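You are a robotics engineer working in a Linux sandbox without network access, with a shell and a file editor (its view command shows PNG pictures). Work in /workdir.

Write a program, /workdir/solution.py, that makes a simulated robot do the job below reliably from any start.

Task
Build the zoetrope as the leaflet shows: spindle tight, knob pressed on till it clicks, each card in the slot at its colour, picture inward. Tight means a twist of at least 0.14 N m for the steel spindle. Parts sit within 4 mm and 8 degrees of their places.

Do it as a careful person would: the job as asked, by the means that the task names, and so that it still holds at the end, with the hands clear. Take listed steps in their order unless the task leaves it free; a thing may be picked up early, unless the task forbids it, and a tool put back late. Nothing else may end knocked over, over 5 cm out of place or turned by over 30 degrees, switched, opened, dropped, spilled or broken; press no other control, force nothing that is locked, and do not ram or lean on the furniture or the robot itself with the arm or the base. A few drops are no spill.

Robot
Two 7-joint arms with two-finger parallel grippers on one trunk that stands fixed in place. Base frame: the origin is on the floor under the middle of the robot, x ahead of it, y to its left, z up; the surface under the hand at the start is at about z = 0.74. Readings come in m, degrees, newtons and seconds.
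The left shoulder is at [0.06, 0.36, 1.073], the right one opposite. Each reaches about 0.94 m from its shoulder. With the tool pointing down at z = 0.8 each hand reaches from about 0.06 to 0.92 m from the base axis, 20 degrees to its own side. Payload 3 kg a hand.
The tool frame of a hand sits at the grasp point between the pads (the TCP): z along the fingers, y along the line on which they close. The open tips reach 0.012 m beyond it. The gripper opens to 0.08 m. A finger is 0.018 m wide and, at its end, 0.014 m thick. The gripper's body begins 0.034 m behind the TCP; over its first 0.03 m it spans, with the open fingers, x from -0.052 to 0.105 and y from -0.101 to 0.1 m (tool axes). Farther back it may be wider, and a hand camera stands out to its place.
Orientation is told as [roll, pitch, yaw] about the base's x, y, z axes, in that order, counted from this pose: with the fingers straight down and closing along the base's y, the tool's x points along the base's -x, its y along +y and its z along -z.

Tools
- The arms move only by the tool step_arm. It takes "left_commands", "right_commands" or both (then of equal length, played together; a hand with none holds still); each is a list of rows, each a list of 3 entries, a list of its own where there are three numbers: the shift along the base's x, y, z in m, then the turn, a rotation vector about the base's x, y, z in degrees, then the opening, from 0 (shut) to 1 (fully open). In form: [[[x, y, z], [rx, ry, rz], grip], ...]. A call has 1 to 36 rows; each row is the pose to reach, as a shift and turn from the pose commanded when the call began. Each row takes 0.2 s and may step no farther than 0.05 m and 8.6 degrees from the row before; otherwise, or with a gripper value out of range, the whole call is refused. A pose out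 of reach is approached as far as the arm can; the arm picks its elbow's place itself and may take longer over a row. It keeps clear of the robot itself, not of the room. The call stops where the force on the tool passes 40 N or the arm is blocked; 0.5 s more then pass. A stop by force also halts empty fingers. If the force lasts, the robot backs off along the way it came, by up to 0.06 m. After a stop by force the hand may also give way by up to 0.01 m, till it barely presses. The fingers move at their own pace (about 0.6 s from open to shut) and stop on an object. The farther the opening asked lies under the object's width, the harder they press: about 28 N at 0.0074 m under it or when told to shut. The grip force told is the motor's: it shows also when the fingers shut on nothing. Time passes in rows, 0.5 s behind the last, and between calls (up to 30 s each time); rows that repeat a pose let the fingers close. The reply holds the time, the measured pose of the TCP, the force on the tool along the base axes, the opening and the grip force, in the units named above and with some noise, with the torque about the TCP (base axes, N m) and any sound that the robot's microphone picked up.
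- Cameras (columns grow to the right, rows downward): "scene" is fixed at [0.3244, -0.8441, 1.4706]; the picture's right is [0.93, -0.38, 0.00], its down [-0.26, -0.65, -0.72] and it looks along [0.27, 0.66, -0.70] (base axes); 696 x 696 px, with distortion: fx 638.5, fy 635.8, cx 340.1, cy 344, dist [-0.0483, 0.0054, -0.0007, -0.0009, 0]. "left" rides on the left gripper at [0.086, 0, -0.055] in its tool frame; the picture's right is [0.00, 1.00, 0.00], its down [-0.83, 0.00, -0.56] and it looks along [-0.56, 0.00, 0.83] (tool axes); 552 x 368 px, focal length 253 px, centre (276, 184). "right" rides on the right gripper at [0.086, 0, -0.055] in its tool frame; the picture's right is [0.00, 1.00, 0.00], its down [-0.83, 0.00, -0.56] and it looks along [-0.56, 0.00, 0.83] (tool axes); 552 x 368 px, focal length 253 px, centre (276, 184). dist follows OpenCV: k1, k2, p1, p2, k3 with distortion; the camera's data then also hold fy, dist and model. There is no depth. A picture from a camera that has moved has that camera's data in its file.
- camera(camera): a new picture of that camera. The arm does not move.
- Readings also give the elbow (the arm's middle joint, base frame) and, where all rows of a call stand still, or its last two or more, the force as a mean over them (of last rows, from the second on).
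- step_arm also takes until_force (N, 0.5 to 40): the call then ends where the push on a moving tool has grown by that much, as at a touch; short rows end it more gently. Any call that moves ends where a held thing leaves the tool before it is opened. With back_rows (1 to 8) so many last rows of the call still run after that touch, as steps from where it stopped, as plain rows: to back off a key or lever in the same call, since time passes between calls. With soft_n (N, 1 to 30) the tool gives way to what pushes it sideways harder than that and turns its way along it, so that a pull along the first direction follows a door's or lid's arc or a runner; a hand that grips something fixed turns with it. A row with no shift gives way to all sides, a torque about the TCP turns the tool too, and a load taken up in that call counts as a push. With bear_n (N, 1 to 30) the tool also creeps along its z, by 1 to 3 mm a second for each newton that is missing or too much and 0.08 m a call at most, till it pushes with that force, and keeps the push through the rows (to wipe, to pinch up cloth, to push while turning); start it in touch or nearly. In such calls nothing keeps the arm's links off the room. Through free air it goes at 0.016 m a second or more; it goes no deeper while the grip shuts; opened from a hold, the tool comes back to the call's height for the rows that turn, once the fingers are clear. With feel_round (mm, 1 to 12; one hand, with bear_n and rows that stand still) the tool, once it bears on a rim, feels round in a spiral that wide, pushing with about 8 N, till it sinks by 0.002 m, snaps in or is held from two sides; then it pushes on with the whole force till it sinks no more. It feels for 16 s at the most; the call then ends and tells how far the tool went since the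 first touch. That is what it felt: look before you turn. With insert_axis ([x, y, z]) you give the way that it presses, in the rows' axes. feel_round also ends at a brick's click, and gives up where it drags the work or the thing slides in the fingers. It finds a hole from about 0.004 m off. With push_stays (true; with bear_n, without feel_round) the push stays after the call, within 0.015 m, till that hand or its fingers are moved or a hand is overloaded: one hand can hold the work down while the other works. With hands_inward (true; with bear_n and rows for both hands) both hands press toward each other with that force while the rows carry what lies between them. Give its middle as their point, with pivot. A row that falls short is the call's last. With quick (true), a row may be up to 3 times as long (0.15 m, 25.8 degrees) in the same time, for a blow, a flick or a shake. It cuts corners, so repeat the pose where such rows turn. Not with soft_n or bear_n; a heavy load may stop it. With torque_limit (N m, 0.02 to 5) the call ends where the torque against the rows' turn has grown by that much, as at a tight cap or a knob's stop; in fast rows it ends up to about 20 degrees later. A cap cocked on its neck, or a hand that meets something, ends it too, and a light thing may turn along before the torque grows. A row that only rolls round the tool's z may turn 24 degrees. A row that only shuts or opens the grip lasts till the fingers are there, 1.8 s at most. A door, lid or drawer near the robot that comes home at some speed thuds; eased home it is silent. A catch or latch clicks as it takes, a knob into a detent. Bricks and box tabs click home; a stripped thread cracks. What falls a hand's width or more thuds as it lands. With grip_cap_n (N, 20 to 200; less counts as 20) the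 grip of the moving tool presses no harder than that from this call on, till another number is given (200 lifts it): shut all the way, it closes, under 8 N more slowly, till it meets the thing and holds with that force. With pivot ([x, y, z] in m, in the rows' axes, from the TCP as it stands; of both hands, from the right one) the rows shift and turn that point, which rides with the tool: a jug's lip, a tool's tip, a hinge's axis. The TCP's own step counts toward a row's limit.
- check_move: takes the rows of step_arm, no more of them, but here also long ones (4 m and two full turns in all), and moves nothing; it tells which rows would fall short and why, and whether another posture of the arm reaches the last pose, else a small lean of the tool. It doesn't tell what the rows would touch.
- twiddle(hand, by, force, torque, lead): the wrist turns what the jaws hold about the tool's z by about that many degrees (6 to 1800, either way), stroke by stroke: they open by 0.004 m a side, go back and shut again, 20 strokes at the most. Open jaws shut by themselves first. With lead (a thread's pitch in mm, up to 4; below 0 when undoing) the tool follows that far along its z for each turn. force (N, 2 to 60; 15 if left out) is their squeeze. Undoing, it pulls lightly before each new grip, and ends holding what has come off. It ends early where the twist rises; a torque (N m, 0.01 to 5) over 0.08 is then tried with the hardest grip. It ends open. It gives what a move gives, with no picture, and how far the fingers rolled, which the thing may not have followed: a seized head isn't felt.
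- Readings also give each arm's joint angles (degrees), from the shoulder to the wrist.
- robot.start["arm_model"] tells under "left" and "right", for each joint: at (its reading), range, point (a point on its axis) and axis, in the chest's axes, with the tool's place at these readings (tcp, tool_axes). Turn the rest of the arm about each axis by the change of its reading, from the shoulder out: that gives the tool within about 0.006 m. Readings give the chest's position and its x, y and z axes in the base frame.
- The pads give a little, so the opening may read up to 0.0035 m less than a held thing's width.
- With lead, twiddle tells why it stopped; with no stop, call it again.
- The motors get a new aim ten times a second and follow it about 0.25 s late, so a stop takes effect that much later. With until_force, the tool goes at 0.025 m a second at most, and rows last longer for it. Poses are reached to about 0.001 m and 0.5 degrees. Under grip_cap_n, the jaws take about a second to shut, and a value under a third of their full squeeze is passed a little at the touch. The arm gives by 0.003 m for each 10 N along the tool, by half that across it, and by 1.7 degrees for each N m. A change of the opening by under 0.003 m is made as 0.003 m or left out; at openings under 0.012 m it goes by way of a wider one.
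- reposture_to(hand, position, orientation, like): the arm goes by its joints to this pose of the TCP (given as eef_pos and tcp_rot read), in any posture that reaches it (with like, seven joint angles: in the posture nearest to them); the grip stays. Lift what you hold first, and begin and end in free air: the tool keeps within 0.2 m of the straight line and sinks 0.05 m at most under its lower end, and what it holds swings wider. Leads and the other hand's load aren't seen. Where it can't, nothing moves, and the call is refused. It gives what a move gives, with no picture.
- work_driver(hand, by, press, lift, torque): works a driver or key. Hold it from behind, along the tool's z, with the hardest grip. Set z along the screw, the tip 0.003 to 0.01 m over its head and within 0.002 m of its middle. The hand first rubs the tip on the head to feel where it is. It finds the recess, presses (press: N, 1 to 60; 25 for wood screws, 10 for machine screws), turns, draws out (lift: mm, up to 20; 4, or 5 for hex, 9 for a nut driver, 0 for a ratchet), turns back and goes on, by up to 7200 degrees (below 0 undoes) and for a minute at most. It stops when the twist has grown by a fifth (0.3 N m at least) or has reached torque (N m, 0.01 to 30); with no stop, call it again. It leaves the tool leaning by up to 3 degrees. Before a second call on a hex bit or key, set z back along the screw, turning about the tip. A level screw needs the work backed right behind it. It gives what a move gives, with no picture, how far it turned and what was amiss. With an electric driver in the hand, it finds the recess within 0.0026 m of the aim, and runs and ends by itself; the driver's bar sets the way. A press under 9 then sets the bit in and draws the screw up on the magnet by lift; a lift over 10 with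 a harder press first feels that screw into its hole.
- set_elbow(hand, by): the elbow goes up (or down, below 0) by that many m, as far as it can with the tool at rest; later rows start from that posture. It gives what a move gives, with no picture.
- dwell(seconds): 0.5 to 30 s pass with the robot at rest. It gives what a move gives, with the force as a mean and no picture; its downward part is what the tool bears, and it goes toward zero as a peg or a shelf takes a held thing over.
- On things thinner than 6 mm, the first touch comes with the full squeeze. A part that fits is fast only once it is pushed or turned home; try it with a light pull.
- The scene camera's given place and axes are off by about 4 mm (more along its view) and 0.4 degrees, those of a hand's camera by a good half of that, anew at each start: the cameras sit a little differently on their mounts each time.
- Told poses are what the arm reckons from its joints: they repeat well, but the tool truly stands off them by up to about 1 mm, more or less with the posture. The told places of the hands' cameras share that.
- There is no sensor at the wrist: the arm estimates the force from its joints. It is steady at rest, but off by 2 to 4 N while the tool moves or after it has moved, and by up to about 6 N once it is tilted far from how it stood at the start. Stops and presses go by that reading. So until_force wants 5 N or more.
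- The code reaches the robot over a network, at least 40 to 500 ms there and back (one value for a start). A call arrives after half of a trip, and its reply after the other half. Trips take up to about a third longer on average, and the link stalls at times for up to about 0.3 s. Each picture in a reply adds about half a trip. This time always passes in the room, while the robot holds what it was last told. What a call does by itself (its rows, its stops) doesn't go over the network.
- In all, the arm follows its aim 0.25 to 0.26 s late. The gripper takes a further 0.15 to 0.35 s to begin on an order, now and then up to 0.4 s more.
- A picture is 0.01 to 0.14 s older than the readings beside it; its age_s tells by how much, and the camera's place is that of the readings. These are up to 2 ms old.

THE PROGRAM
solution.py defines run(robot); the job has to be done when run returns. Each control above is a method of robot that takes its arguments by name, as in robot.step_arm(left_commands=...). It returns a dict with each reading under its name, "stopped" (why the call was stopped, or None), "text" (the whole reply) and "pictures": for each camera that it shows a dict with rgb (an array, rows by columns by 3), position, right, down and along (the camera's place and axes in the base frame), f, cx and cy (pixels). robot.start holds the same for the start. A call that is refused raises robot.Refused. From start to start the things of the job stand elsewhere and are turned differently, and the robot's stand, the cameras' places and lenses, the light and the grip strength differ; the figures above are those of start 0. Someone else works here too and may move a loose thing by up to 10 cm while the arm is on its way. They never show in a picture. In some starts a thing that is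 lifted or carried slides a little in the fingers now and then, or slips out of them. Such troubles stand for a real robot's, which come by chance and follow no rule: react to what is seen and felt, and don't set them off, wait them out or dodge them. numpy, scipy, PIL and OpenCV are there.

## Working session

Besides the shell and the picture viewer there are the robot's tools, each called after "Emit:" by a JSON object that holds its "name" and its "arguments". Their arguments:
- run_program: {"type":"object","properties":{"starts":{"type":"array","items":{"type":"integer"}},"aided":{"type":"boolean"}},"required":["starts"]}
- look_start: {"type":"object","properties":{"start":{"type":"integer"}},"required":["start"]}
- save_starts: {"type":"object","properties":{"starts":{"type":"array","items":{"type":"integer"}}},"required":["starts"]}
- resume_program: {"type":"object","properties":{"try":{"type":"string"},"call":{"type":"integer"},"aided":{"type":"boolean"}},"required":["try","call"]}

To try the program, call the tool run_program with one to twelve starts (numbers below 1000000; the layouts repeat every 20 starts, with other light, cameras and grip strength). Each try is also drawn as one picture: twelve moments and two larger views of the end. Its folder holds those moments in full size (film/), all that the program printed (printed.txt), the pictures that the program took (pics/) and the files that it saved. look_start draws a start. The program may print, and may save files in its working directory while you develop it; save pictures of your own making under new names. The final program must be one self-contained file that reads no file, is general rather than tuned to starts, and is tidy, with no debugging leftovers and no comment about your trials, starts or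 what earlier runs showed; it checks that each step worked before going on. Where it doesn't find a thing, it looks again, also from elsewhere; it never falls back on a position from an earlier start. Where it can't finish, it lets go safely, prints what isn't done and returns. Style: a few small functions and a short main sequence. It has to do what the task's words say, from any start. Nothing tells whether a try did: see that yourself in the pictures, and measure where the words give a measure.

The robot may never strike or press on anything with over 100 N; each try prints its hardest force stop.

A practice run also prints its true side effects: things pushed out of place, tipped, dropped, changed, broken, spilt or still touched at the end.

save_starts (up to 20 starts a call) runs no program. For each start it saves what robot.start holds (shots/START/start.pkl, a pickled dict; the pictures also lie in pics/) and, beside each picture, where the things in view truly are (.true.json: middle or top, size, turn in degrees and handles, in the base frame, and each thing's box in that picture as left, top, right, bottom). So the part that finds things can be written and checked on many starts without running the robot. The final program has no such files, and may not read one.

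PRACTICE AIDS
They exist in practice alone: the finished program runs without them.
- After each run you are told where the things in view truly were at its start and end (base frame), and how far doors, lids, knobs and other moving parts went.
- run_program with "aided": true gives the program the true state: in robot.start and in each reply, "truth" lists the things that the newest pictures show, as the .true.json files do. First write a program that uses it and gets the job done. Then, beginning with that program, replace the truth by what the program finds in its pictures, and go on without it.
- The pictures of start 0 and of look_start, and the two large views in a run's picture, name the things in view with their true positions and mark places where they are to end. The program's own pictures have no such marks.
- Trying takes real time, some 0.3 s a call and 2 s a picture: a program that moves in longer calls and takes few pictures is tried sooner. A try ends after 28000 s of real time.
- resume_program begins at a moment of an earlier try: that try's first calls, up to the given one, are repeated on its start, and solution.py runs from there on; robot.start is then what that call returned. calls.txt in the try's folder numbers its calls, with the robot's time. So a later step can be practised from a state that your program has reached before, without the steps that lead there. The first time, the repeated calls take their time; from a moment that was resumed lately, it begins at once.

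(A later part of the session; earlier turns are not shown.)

View /workdir/v/sc0.png

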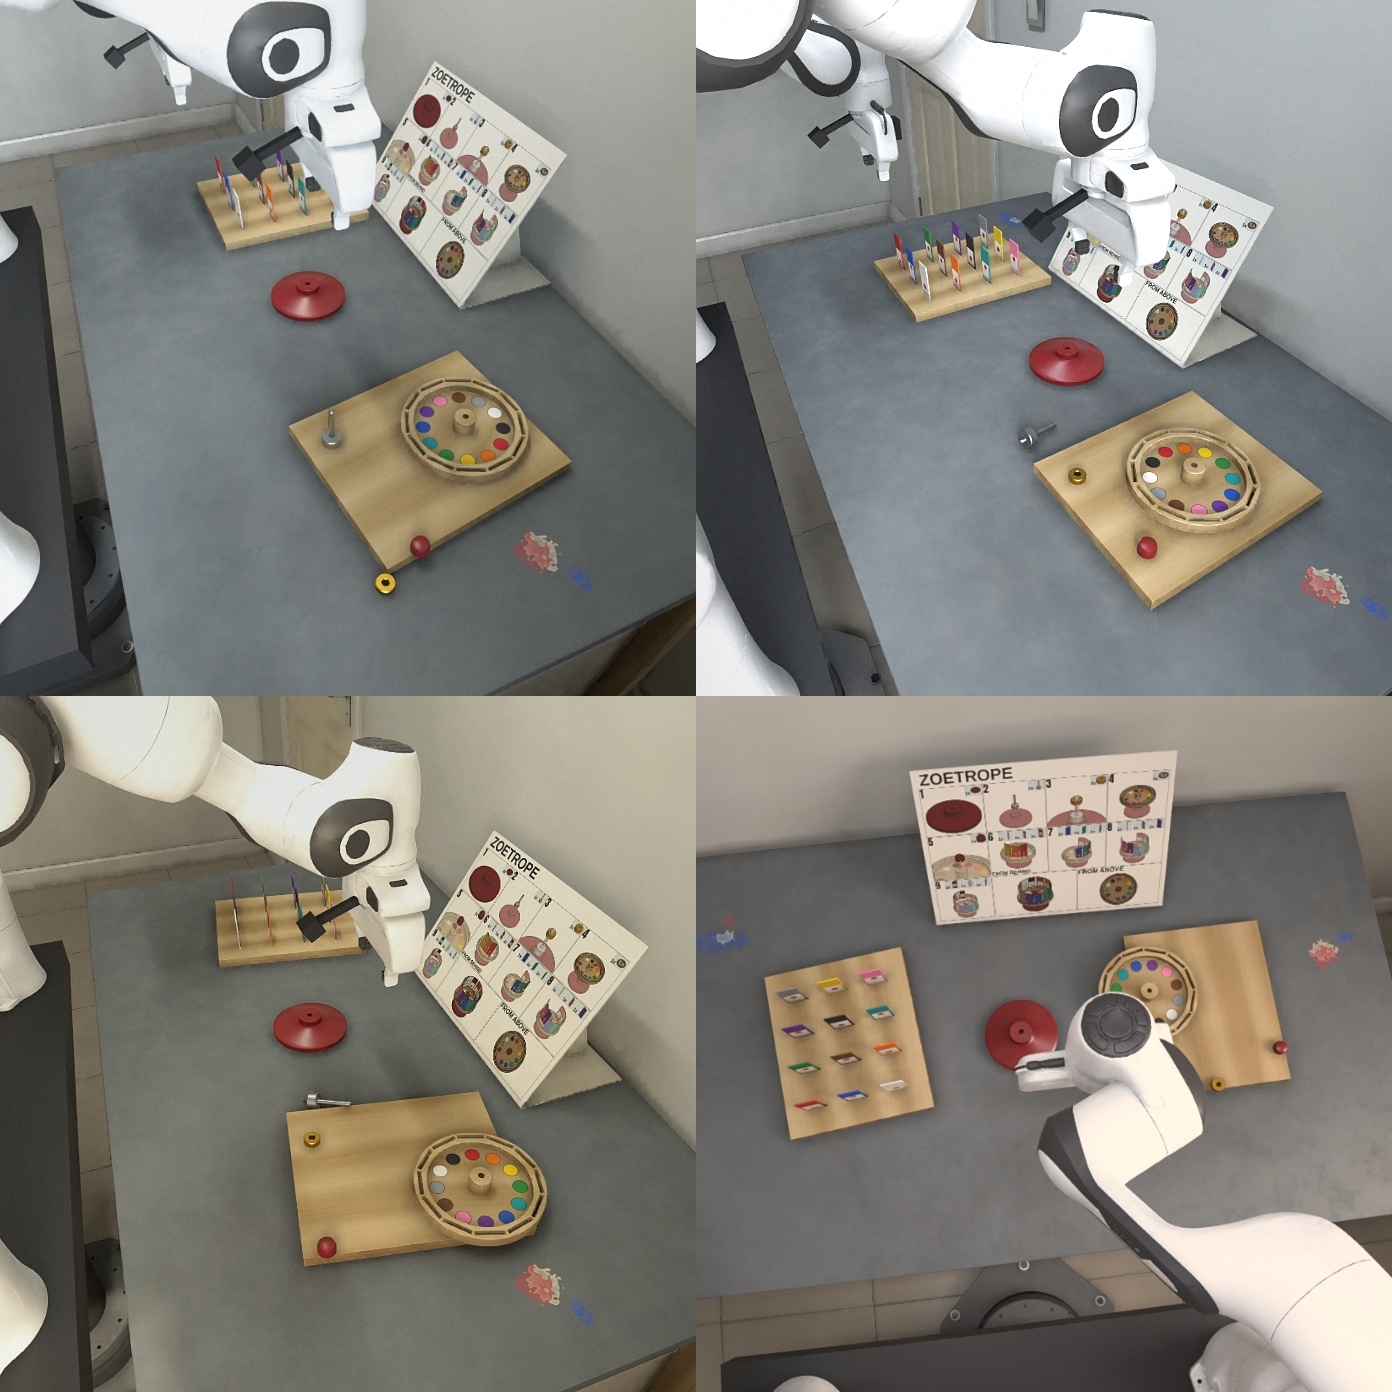

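View /workdir/v/sc1.png

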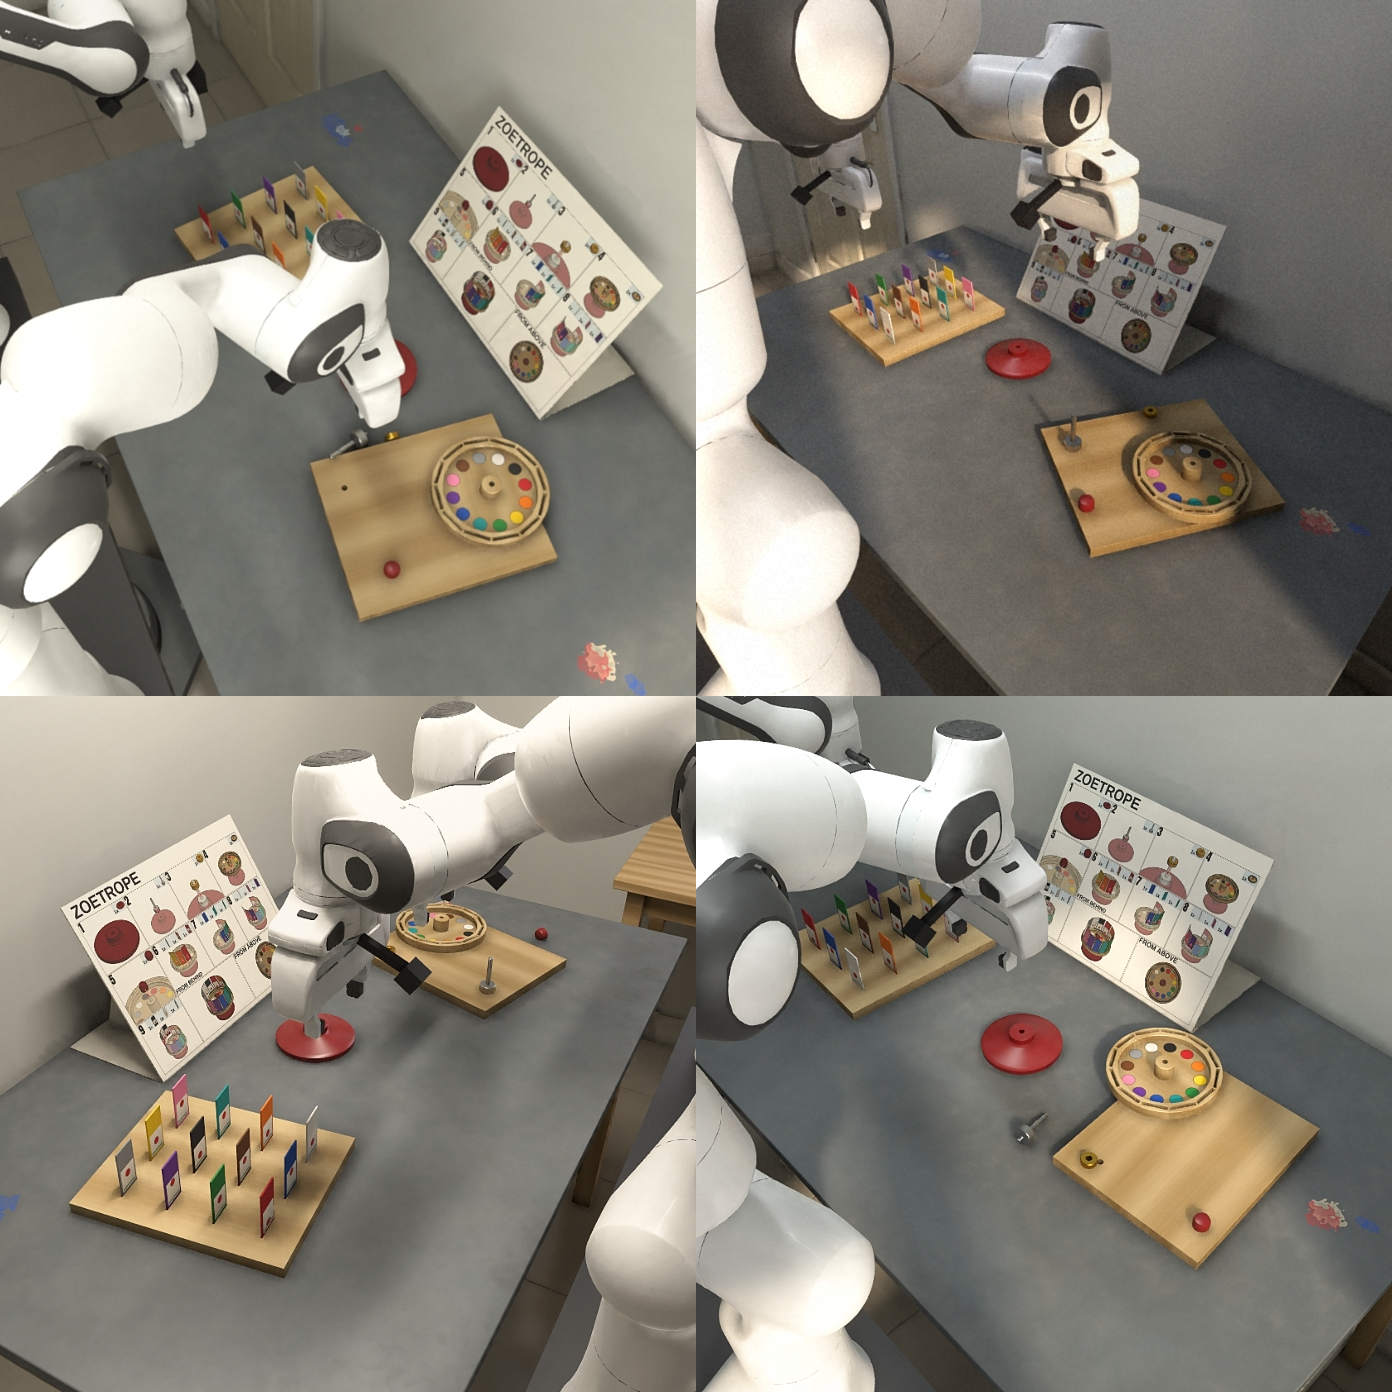

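View /workdir/v/sc2.png

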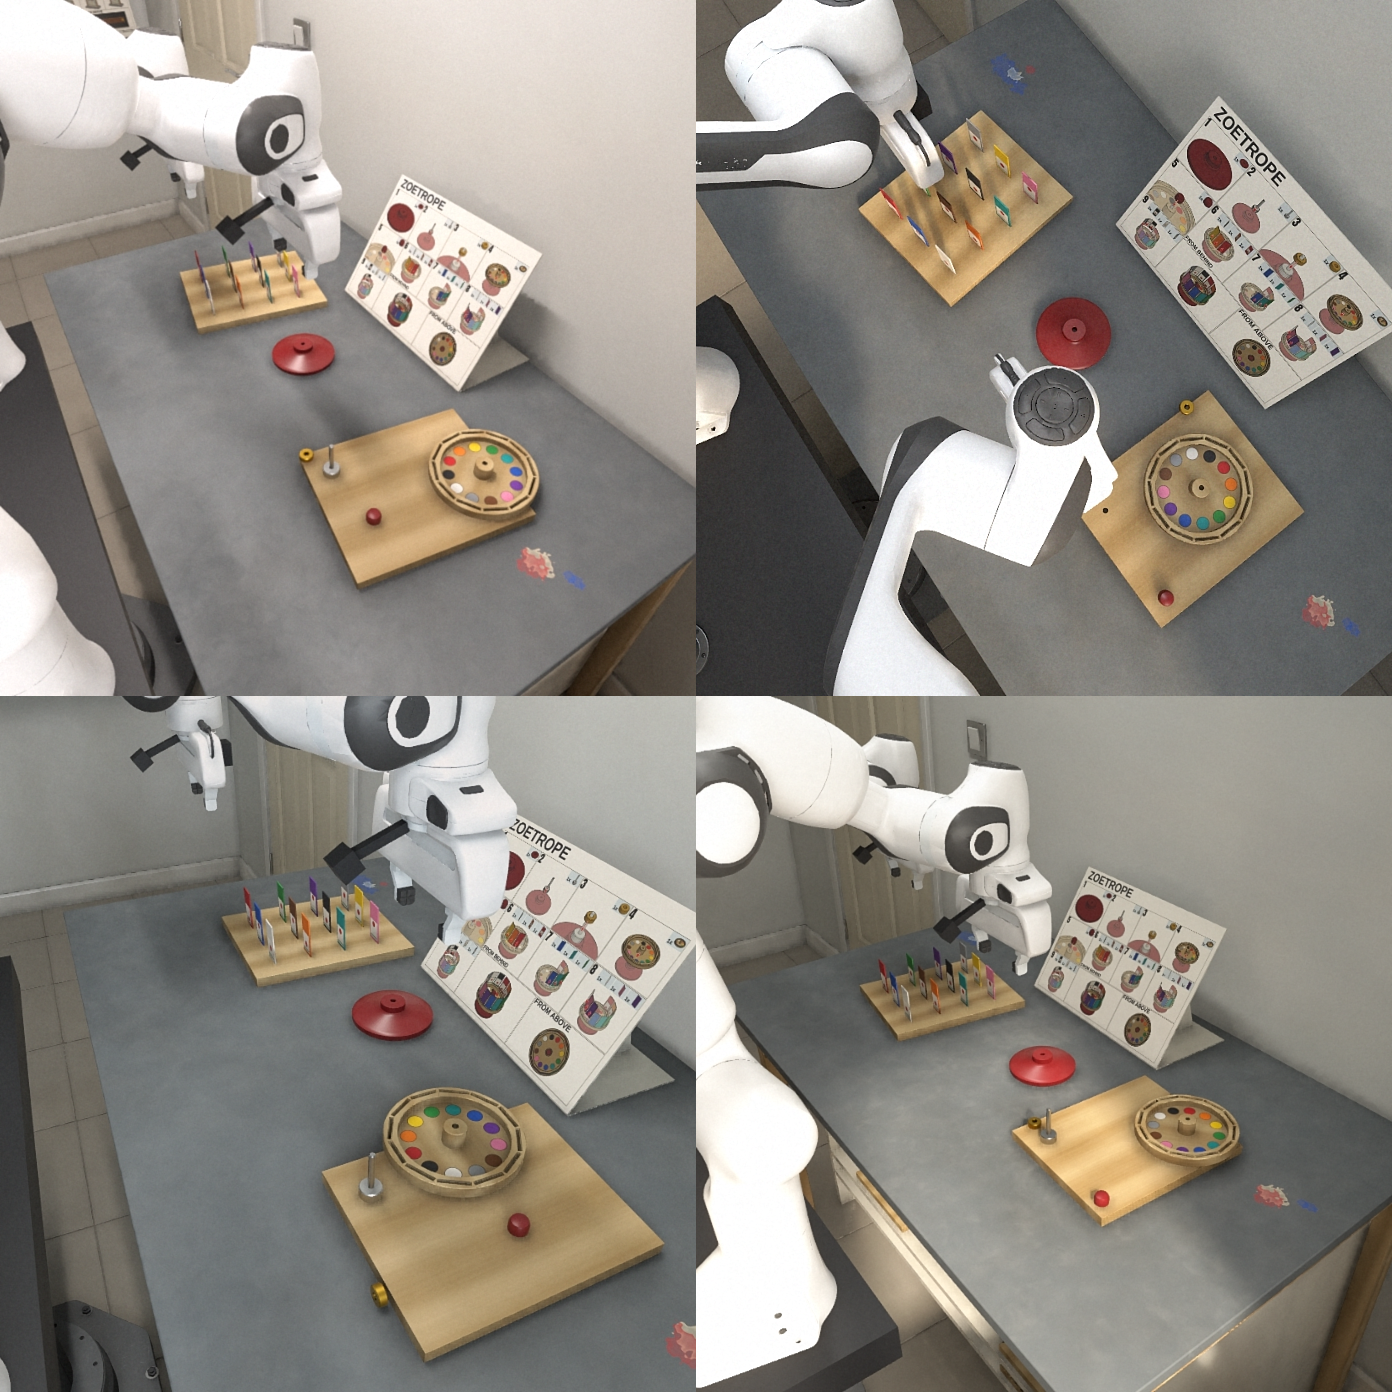

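View /workdir/v/sc3.png

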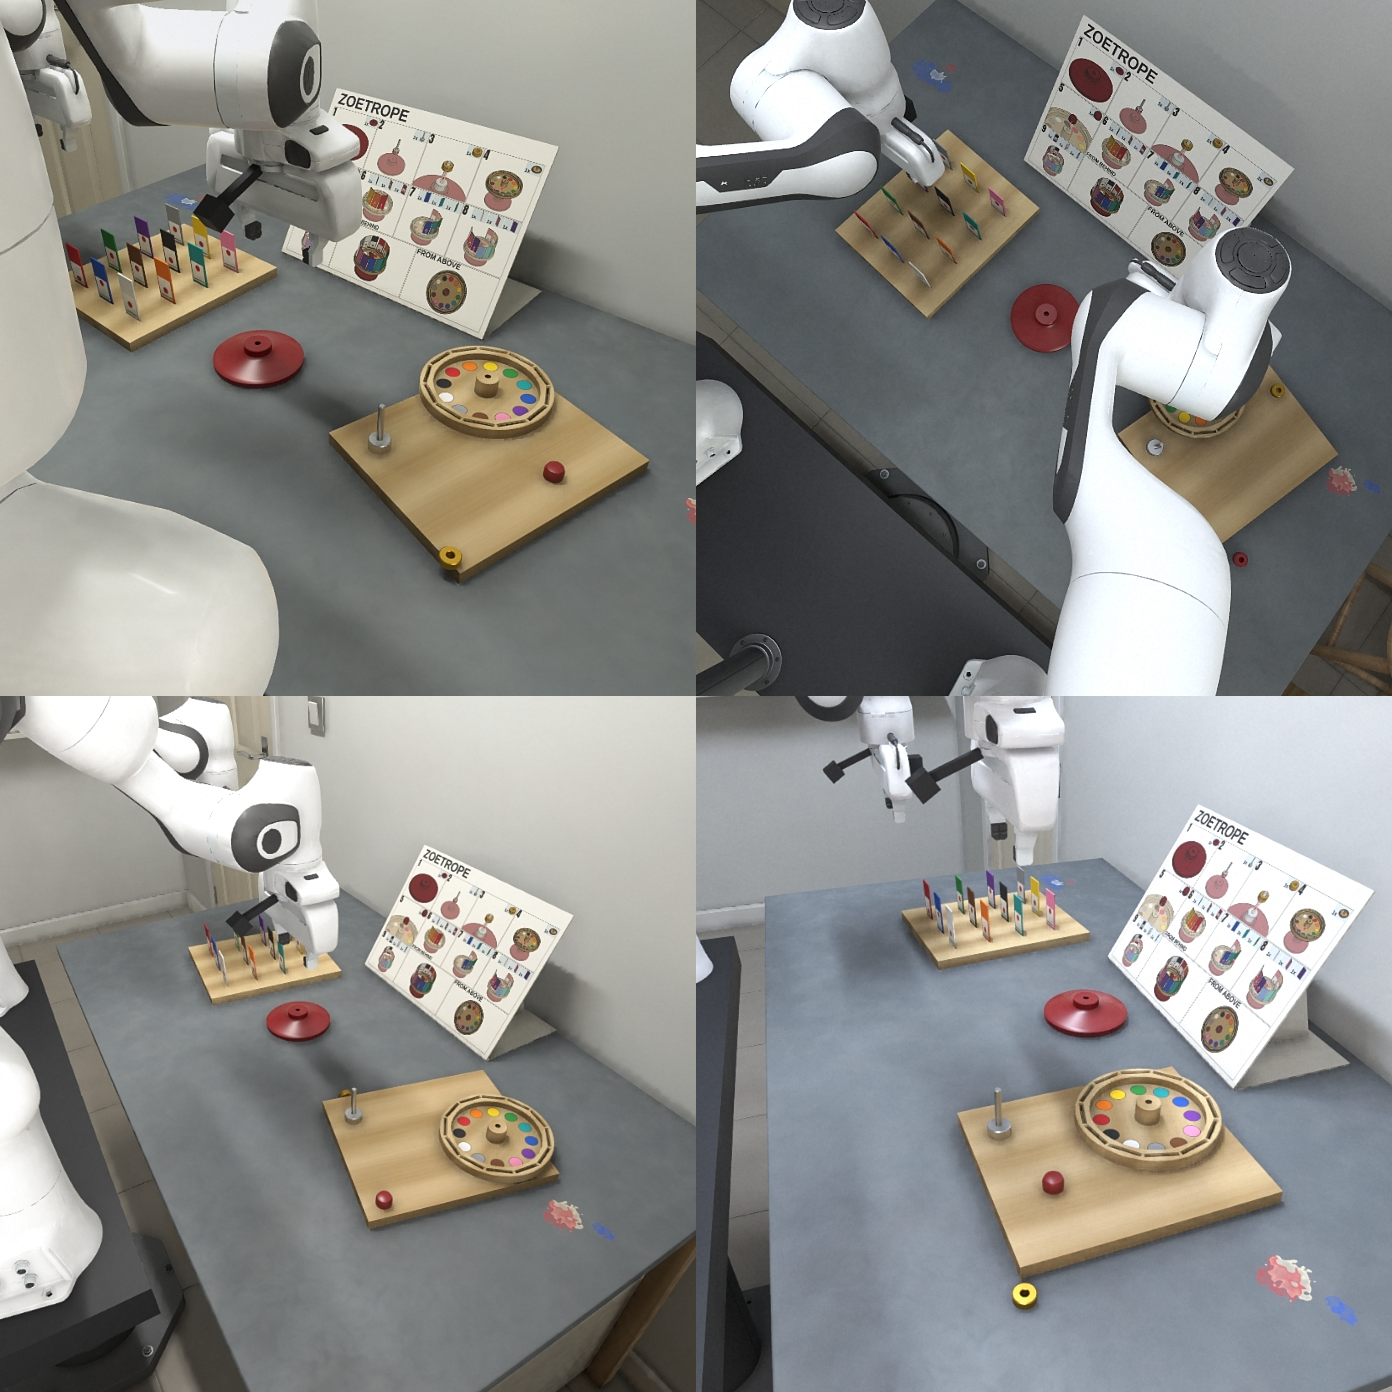

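View /workdir/v/sc4.png

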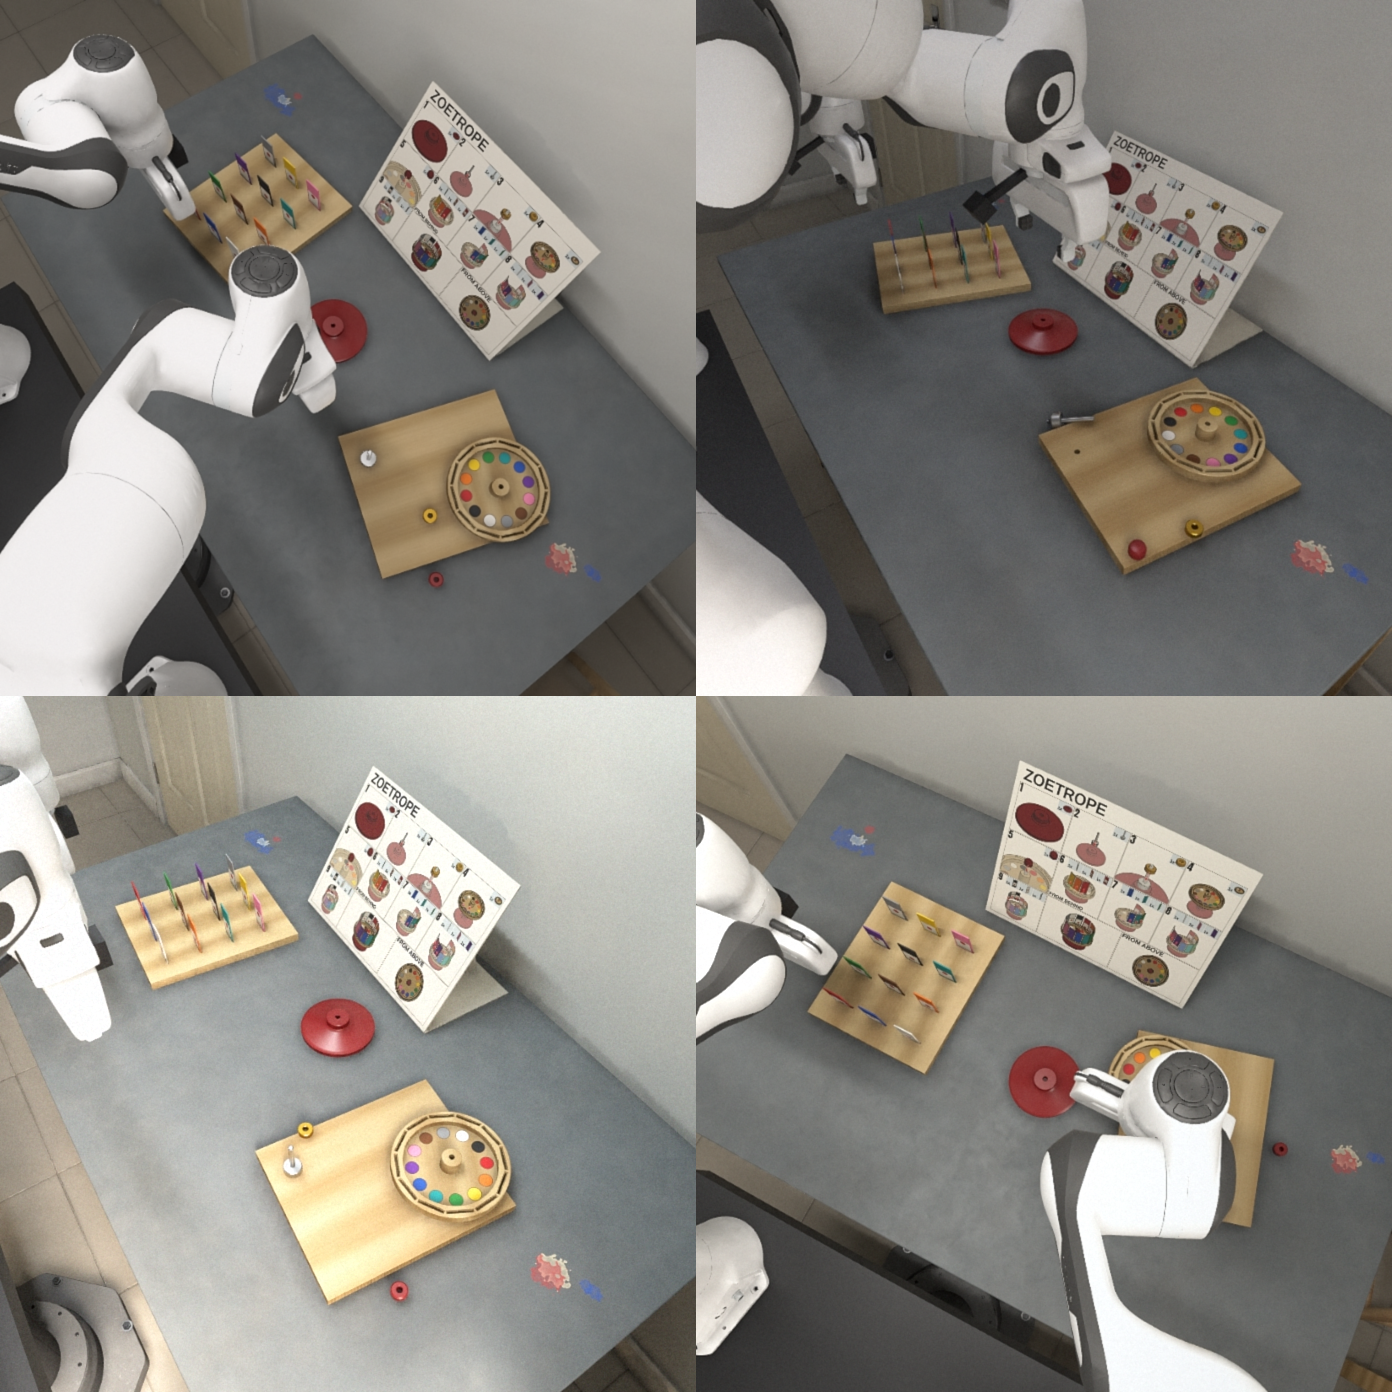

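Emit:
{"name": "look_start", "arguments": {"start": 4}}

```text
t: 0.0
left_eef_pos: [0.4853, 0.342, 1.0572]
left_tcp_rot: [0.0, 0.0, 0.0]
left_contact_force: [0.0, 0.0, 0.0]
left_ft_torque: [0.0, 0.0, 0.0]
left_width: 0.0801
left_grasp_force: 0.1
left_joint angles: [1.7, -20.1, 0.7, 142.2, 0.3, 57.9, 2.2]
left_elbow: [0.0291, 0.36, 1.398]
right_eef_pos: [0.5264, -0.1579, 0.9933]
right_tcp_rot: [0.0, -0.1, 0.0]
right_contact_force: [0.0, 0.0, 0.0]
right_ft_torque: [0.0, 0.0, 0.0]
right_width: 0.0801
right_grasp_force: 0.1
right_joint angles: [15.5, -1.1, 7.9, 132.2, 0.2, 48.9, 23.3]
right_elbow: [0.13, -0.3292, 1.3911]
chest position: [-0.0001, -0.0001, 1.073]
chest axes: [[1.0, 0.0, 0.0], [0.0, 1.0, 0.0], [0.0, 0.0, 1.0]]
pictures: runs/002_start4/pics/000_scene.png, runs/002_start4/pics/000_right.png, runs/002_start4/pics/000_left.png
```

```bash
cd /workdir; python3 -c "
import numpy, scipy, cv2, PIL; print(numpy.__version__, scipy.__version__, cv2.__version__, PIL.__version__)"; python3 -c "import matplotlib" ; python3 -c "import mujoco"; which gcc g++; cat shots/4/pics/000_right.true.json | python3 -c "
import json,sys
for t in json.load(sys.stdin)['things']:
    if 'card' not in t['name']: print(t)
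"; for s in 1 2 3 7 9 10 14 17; do cat shots/$s/pics/000_right.true.json | python3 -c "
import json,sys
for t in json.load(sys.stdin)['things']:
    if t['tilt']>5: print($s,t)
"; done; grep -l knob shots/*/pics/*.true.json
```

```text
2.3.5 1.16.1 4.12.0 12.3.0
{'name': 'zoetrope foot', 'centre': [0.651, -0.027, 0.757], 'size': [0.13, 0.13, 0.034], 'yaw': -175.0, 'tilt': 0, 'foot_top_z': [0.74, 0.774], 'box': [320, 146, 414, 224]}
{'name': 'brass bearing ring', 'centre': [0.609, -0.154, 0.752], 'size': [0.024, 0.024, 0.01], 'yaw': 171.0, 'tilt': 90, 'foot_top_z': [0.738, 0.766], 'box': [272, 155, 282, 174]}
{'name': 'slotted zoetrope dish', 'centre': [0.693, -0.303, 0.773], 'size': [0.176, 0.176, 0.03], 'yaw': -106.0, 'tilt': 0, 'foot_top_z': [0.758, 0.788], 'box': [108, 164, 236, 263]}
{'name': 'steel spindle', 'centre': [0.541, -0.136, 0.758], 'size': [0.028, 0.028, 0.076], 'yaw': 90.0, 'tilt': 82, 'foot_top_z': [0.733, 0.782], 'box': [282, 82, 308, 144]}
1 {'name': 'steel spindle', 'centre': [0.526, -0.148, 0.751], 'size': [0.028, 0.028, 0.076], 'yaw': -24.0, 'tilt': 101, 'foot_top_z': [0.728, 0.774], 'box': [274, 0, 292, 47]}
2 {'name': 'steel spindle', 'centre': [0.546, -0.167, 0.758], 'size': [0.028, 0.028, 0.076], 'yaw': 98.0, 'tilt': 82, 'foot_top_z': [0.736, 0.779], 'box': [217, 0, 265, 53]}
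3 {'name': 'steel spindle', 'centre': [0.53, -0.264, 0.761], 'size': [0.028, 0.028, 0.076], 'yaw': 99.0, 'tilt': 73, 'foot_top_z': [0.735, 0.788], 'box': [152, 89, 215, 115]}
7 {'name': 'steel spindle', 'centre': [0.51, -0.253, 0.751], 'size': [0.028, 0.028, 0.076], 'yaw': -28.0, 'tilt': 101, 'foot_top_z': [0.728, 0.774], 'box': [203, 62, 233, 117]}
9 {'name': 'steel spindle', 'centre': [0.521, -0.106, 0.751], 'size': [0.028, 0.028, 0.076], 'yaw': -32.0, 'tilt': 101, 'foot_top_z': [0.724, 0.777], 'box': [223, 109, 271, 155]}
10 {'name': 'brass bearing ring', 'centre': [0.487, -0.411, 0.752], 'size': [0.024, 0.024, 0.01], 'yaw': -90.0, 'tilt': 90, 'foot_top_z': [0.735, 0.768]}
14 {'name': 'brass bearing ring', 'centre': [0.556, -0.321, 0.752], 'size': [0.024, 0.024, 0.01], 'yaw': -14.0, 'tilt': 90, 'foot_top_z': [0.736, 0.769], 'box': [161, 107, 176, 129]}
17 {'name': 'steel spindle', 'centre': [0.571, -0.166, 0.76], 'size': [0.028, 0.028, 0.076], 'yaw': 101.0, 'tilt': 75, 'foot_top_z': [0.735, 0.786], 'box': [218, 74, 257, 119]}Traceback (most recent call last):
  File "<string>", line 1, in <module>
    import matplotlib
ModuleNotFoundError: No module named 'matplotlib'
which: no gcc in (/usr/local/sbin:/usr/local/bin:/usr/sbin:/usr/bin:/sbin:/bin)
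which: no g++ in (/usr/local/sbin:/usr/local/bin:/usr/sbin:/usr/bin:/sbin:/bin)
```

```bash
cd /workdir; cat > solution.py <<'EOF'
import os, time, pickle, sys
import numpy as np
from scipy.spatial.transform import Rotation as Rot
R0=np.diag([-1.,1,-1])
def rmat(rpy): return Rot.from_euler('xyz',rpy,degrees=True).as_matrix()@R0
def run(robot):
    print(os.getcwd(), os.listdir('.'), sys.version)
    print([a for a in dir(robot) if not a.startswith('_')])
    st=robot.start
    print(st.keys()); print(st.get('truth'))
    last=[st]
    def go(hand,p,rpy,g=1):
        r=last[0]
        p0=np.array(r[hand+'_eef_pos']); Ra=rmat(r[hand+'_tcp_rot'])
        d=np.array(p)-p0; rv=Rot.from_matrix(rmat(rpy)@Ra.T).as_rotvec(degrees=True)
        n=int(max(np.linalg.norm(d)/0.04,np.linalg.norm(rv)/8,1))+1
        rows=[[list(d*(i+1)/n),list(rv*(i+1)/n),g] for i in range(n)]
        t=time.time()
        r=robot.step_arm(**{hand+'_commands':rows})
        print('real',time.time()-t, list(r['pictures'].keys()) if 'pictures' in r else None)
        print(r['text'])
        last[0]=r
        return r
    def cam(c):
        t=time.time()
        r=robot.camera(camera=c); print('cam real',time.time()-t, r.keys()); print(r['text'])
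        return r
    go('right',[0.68,-0.08,1.0],[0,-35,0]); cam('right')
    go('right',[0.78,-0.08,1.0],[0,-35,0]); cam('right')
    go('right',[0.78,0.06,1.0],[0,-35,0]); cam('right')
    go('right',[0.74,0.06,0.9],[0,-35,0]); cam('right')
    go('right',[0.74,-0.08,0.9],[0,-35,0]); cam('right')
    go('right',[0.6,-0.3,1.0],[0,0,0]); cam('scene')
EOF
```

```text
(no output)
```

Emit:
{"name": "run_program", "arguments": {"starts": [0], "aided": true}}

```text
start 0: the program ran to its end; ended at 12 s after 12 calls; force stops 0; side effects: none; picture: runs/003_start0/film.png
truly, at the start (base frame, m): zoetrope foot middle [0.605, -0.019, 0.757], turned -18.0 degrees; brass bearing ring middle [0.508, -0.55, 0.745], turned 93.0 degrees; red zoetrope card middle [0.552, 0.372, 0.788], turned -90.0 degrees; orange zoetrope card middle [0.617, 0.228, 0.788], turned -90.0 degrees; yellow zoetrope card middle [0.749, 0.3, 0.788], turned -90.0 degrees; green zoetrope card middle [0.618, 0.372, 0.788], turned -90.0 degrees; teal zoetrope card middle [0.683, 0.228, 0.788], turned -90.0 degrees; blue zoetrope card middle [0.551, 0.3, 0.788], turned -90.0 degrees; purple zoetrope card middle [0.684, 0.372, 0.788], turned -90.0 degrees; pink zoetrope card middle [0.749, 0.228, 0.788], turned -90.0 degrees; brown zoetrope card middle [0.617, 0.3, 0.788], turned -90.0 degrees; grey zoetrope card middle [0.75, 0.372, 0.788], turned -90.0 degrees; white zoetrope card middle [0.551, 0.228, 0.788], turned -90.0 degrees; black zoetrope card middle [0.683, 0.3, 0.788], turned -90.0 degrees; slotted zoetrope dish middle [0.7, -0.391, 0.773], turned -143.0 degrees; steel spindle middle [0.523, -0.341, 0.786], turned -81.0 degrees
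truly, at the end (base frame, m): zoetrope foot middle [0.605, -0.019, 0.757], turned -18.0 degrees; brass bearing ring middle [0.508, -0.55, 0.745], turned 93.0 degrees; red zoetrope card middle [0.552, 0.372, 0.788], turned -90.0 degrees; orange zoetrope card middle [0.617, 0.228, 0.788], turned -90.0 degrees; yellow zoetrope card middle [0.749, 0.3, 0.788], turned -90.0 degrees; green zoetrope card middle [0.618, 0.372, 0.788], turned -90.0 degrees; teal zoetrope card middle [0.683, 0.228, 0.788], turned -90.0 degrees; blue zoetrope card middle [0.551, 0.3, 0.788], turned -90.0 degrees; purple zoetrope card middle [0.684, 0.372, 0.788], turned -90.0 degrees; pink zoetrope card middle [0.749, 0.228, 0.788], turned -90.0 degrees; brown zoetrope card middle [0.617, 0.3, 0.788], turned -90.0 degrees; grey zoetrope card middle [0.75, 0.372, 0.788], turned -90.0 degrees; white zoetrope card middle [0.551, 0.228, 0.788], turned -90.0 degrees; black zoetrope card middle [0.683, 0.3, 0.788], turned -90.0 degrees; slotted zoetrope dish middle [0.7, -0.391, 0.773], turned -143.0 degrees; steel spindle middle [0.523, -0.341, 0.786], turned -81.0 degrees
2]
left_ft_torque: [0.19, 0.18, -0.01]
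left_width: 0.08
left_grasp_force: 0.0
left_joint angles: [-0.7, -16.2, 4.2, 146.6, 1.6, 49.6, 2.4]
left_elbow: [0.0509, 0.354, 1.399]
right_eef_pos: [0.7401, 0.0598, 0.9006]
right_tcp_rot: [0.3, -35.3, 0.3]
right_contact_force: [-0.3, -0.3, -1.1]
right_ft_torque: [0.07, -0.2, 0.14]
right_width: 0.08
right_grasp_force: 0.0
right_joint angles: [36.1, 45.9, -5.0, 84.7, -38.7, 23.9, 65.5]
right_elbow: [0.294, -0.1979, 1.2341]
right joints allow a turn about the tool's z of: [100.0, -280.0]
chest position: [-0.0003, -0.0002, 1.0731]
chest axes: [[1.0, 0.0, 0.0001], [0.0, 1.0, 0.0001], [-0.0001, -0.0001, 1.0]]
cam real 0.7178881168365479 dict_keys(['stopped', 'text', 'taken', 'truth', 'pictures'])
taken
real 1.2603001594543457 []
t: 8.8
left_eef_pos: [0.4846, 0.3337, 1.006]
left_tcp_rot: [0.0, 0.0, 0.1]
left_contact_force: [1.8, 0.0, -1.8]
left_ft_torque: [0.04, 0.19, 0.03]
left_width: 0.08
left_grasp_force: 0.0
left_joint angles: [-0.7, -16.1, 4.2, 146.6, 1.6, 49.5, 2.4]
left_elbow: [0.0509, 0.354, 1.399]
right_eef_pos: [0.7398, -0.0798, 0.8985]
right_tcp_rot: [0.0, -34.7, 0.1]
right_contact_force: [-0.2, 1.0, -1.2]
right_ft_torque: [-0.05, -0.13, -0.07]
right_width: 0.08
right_grasp_force: 0.0
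right_joint angles: [28.3, 36.1, -8.7, 103.4, -42.0, 11.4, 61.8]
right_elbow: [0.2881, -0.252, 1.28]
right joints allow a turn about the tool's z of: [130.0, -280.0]
chest position: [-0.0002, 0.0, 1.0731]
chest axes: [[1.0, 0.0, 0.0], [0.0, 1.0, -0.0001], [0.0, 0.0001, 1.0]]
cam real 0.7795348167419434 dict_keys(['stopped', 'text', 'taken', 'truth', 'pictures'])
taken
real 1.2838728427886963 []
t: 11.2
left_eef_pos: [0.4847, 0.3335, 1.0058]
left_tcp_rot: [0.0, 0.0, 0.1]
left_contact_force: [2.6, -1.6, -2.3]
left_ft_torque: [0.16, 0.33, 0.09]
left_width: 0.08
left_grasp_force: 0.1
left_joint angles: [-0.7, -16.1, 4.2, 146.6, 1.6, 49.5, 2.4]
left_elbow: [0.0509, 0.354, 1.399]
right_eef_pos: [0.5997, -0.2992, 1.0]
right_tcp_rot: [0.0, -0.3, -0.3]
right_contact_force: [-1.3, 1.5, -1.7]
right_ft_torque: [-0.19, -0.33, 0.04]
right_width: 0.08
right_grasp_force: 0.1
right_joint angles: [-5.9, 3.8, 12.4, 125.1, -1.1, 50.9, 7.5]
right_elbow: [0.1618, -0.353, 1.383]
right joints allow a turn about the tool's z of: [110.0, -210.0]
chest position: [0.0, 0.0, 1.0731]
chest axes: [[1.0, -0.0001, -0.0002], [0.0001, 1.0, -0.0001], [0.0002, 0.0001, 1.0]]
cam real 2.0161936283111572 dict_keys(['stopped', 'text', 'taken', 'truth', 'pictures'])
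taken
```

View /workdir/runs/002_start4/pics/000_right.png

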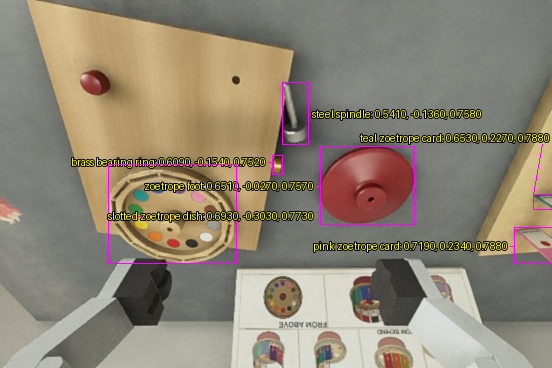

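```bash
cd /workdir; ls runs/003_start0 runs/003_start0/*/; head -c 1200 runs/003_start0/printed.txt; cat runs/003_start0/calls.txt; python3 -c "
from PIL import Image
import glob,numpy as np
fs=sorted(glob.glob('runs/003_start0/pics/*right.png'))
print(fs)
ims=[Image.open(f).rotate(180).resize((1104,736),Image.LANCZOS) for f in fs[-4:]]
Image.fromarray(np.vstack([np.hstack(ims[:2]),np.hstack(ims[2:])])).save('v/a.png')
"
```

```text
runs/003_start0:
calls.txt
film
film.png
pics
printed.txt
solution.py

runs/003_start0/film/:
00_0s.png
01_0s.png
02_5s.png
03_5s.png
04_5s.png
05_11s.png
06_11s.png
07_11s.png
08_11s.png
09_11s.png
10_12s.png
11_12s.png

runs/003_start0/pics/:
000_left.json
000_left.png
000_right.json
000_right.png
000_scene.json
000_scene.png
002_right.json
002_right.png
004_right.json
004_right.png
007_right.json
007_right.png
009_right.json
009_right.png
011_right.json
011_right.png
014_scene.json
014_scene.png
/workdir/runs/003_start0 ['.link', 'solution.py', 'printed.txt', 'pics'] 3.13.15 (main, Aug  5 2026, 12:25:43) [GCC 15.3.0]
['Refused', 'start']
dict_keys(['stopped', 'text', 't', 'left_eef_pos', 'left_tcp_rot', 'left_contact_force', 'left_ft_torque', 'left_width', 'left_grasp_force', 'left_joint angles', 'left_elbow', 'right_eef_pos', 'right_tcp_rot', 'right_contact_force', 'right_ft_torque', 'right_width', 'right_grasp_force', 'right_joint angles', 'right_elbow', 'chest position', 'chest axes', 'truth', 'pictures', 'arm_model'])
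[{'name': 'zoetrope foot', 'centre': [0.605, -0.019, 0.757], 'size': [0.13, 0.13, 0.034], 'yaw': -18.0, 'tilt': 0, 'foot_top_z': [0.74, 0.774]}, {'name': 'brass bearing ring', 'centre': [0.508, -0.55, 0.745], 'size': [0.024, 0.024, 0.01], 'yaw': 93.0, 'tilt': 0, 'foot_top_z': [0.74, 0.75]}, {'name': 'red zoetrope card', 'centre': [0.552, 0.372, 0.788], 'size': [0.036, 0.002, 0.084], 'yaw': -90.0, 'tilt': 2, 'foot_top_z': [0.746, 0.83]}, {'name': 'orange zoetrope card', 'centre': [0.617, 0.228, 0.788], 'size': [0.036, 0.002, 0.084], 'yaw': -90.0, 'tilt': 2, 'foot_top_z': [0.746, 0.83]}, {'name': 'yellow zoetrope card', 'centre': [0.749, 0.3, 0.788], 'size'1 1.6 s step_arm
2 1.8 s camera
3 3.4 s step_arm
4 3.6 s camera
5 5.3 s step_arm
6 5.5 s camera
7 7.0 s step_arm
8 7.2 s camera
9 8.8 s step_arm
10 9.0 s camera
11 11.2 s step_arm
12 11.4 s camera
['runs/003_start0/pics/000_right.png', 'runs/003_start0/pics/002_right.png', 'runs/003_start0/pics/004_right.png', 'runs/003_start0/pics/007_right.png', 'runs/003_start0/pics/009_right.png', 'runs/003_start0/pics/011_right.png']
```

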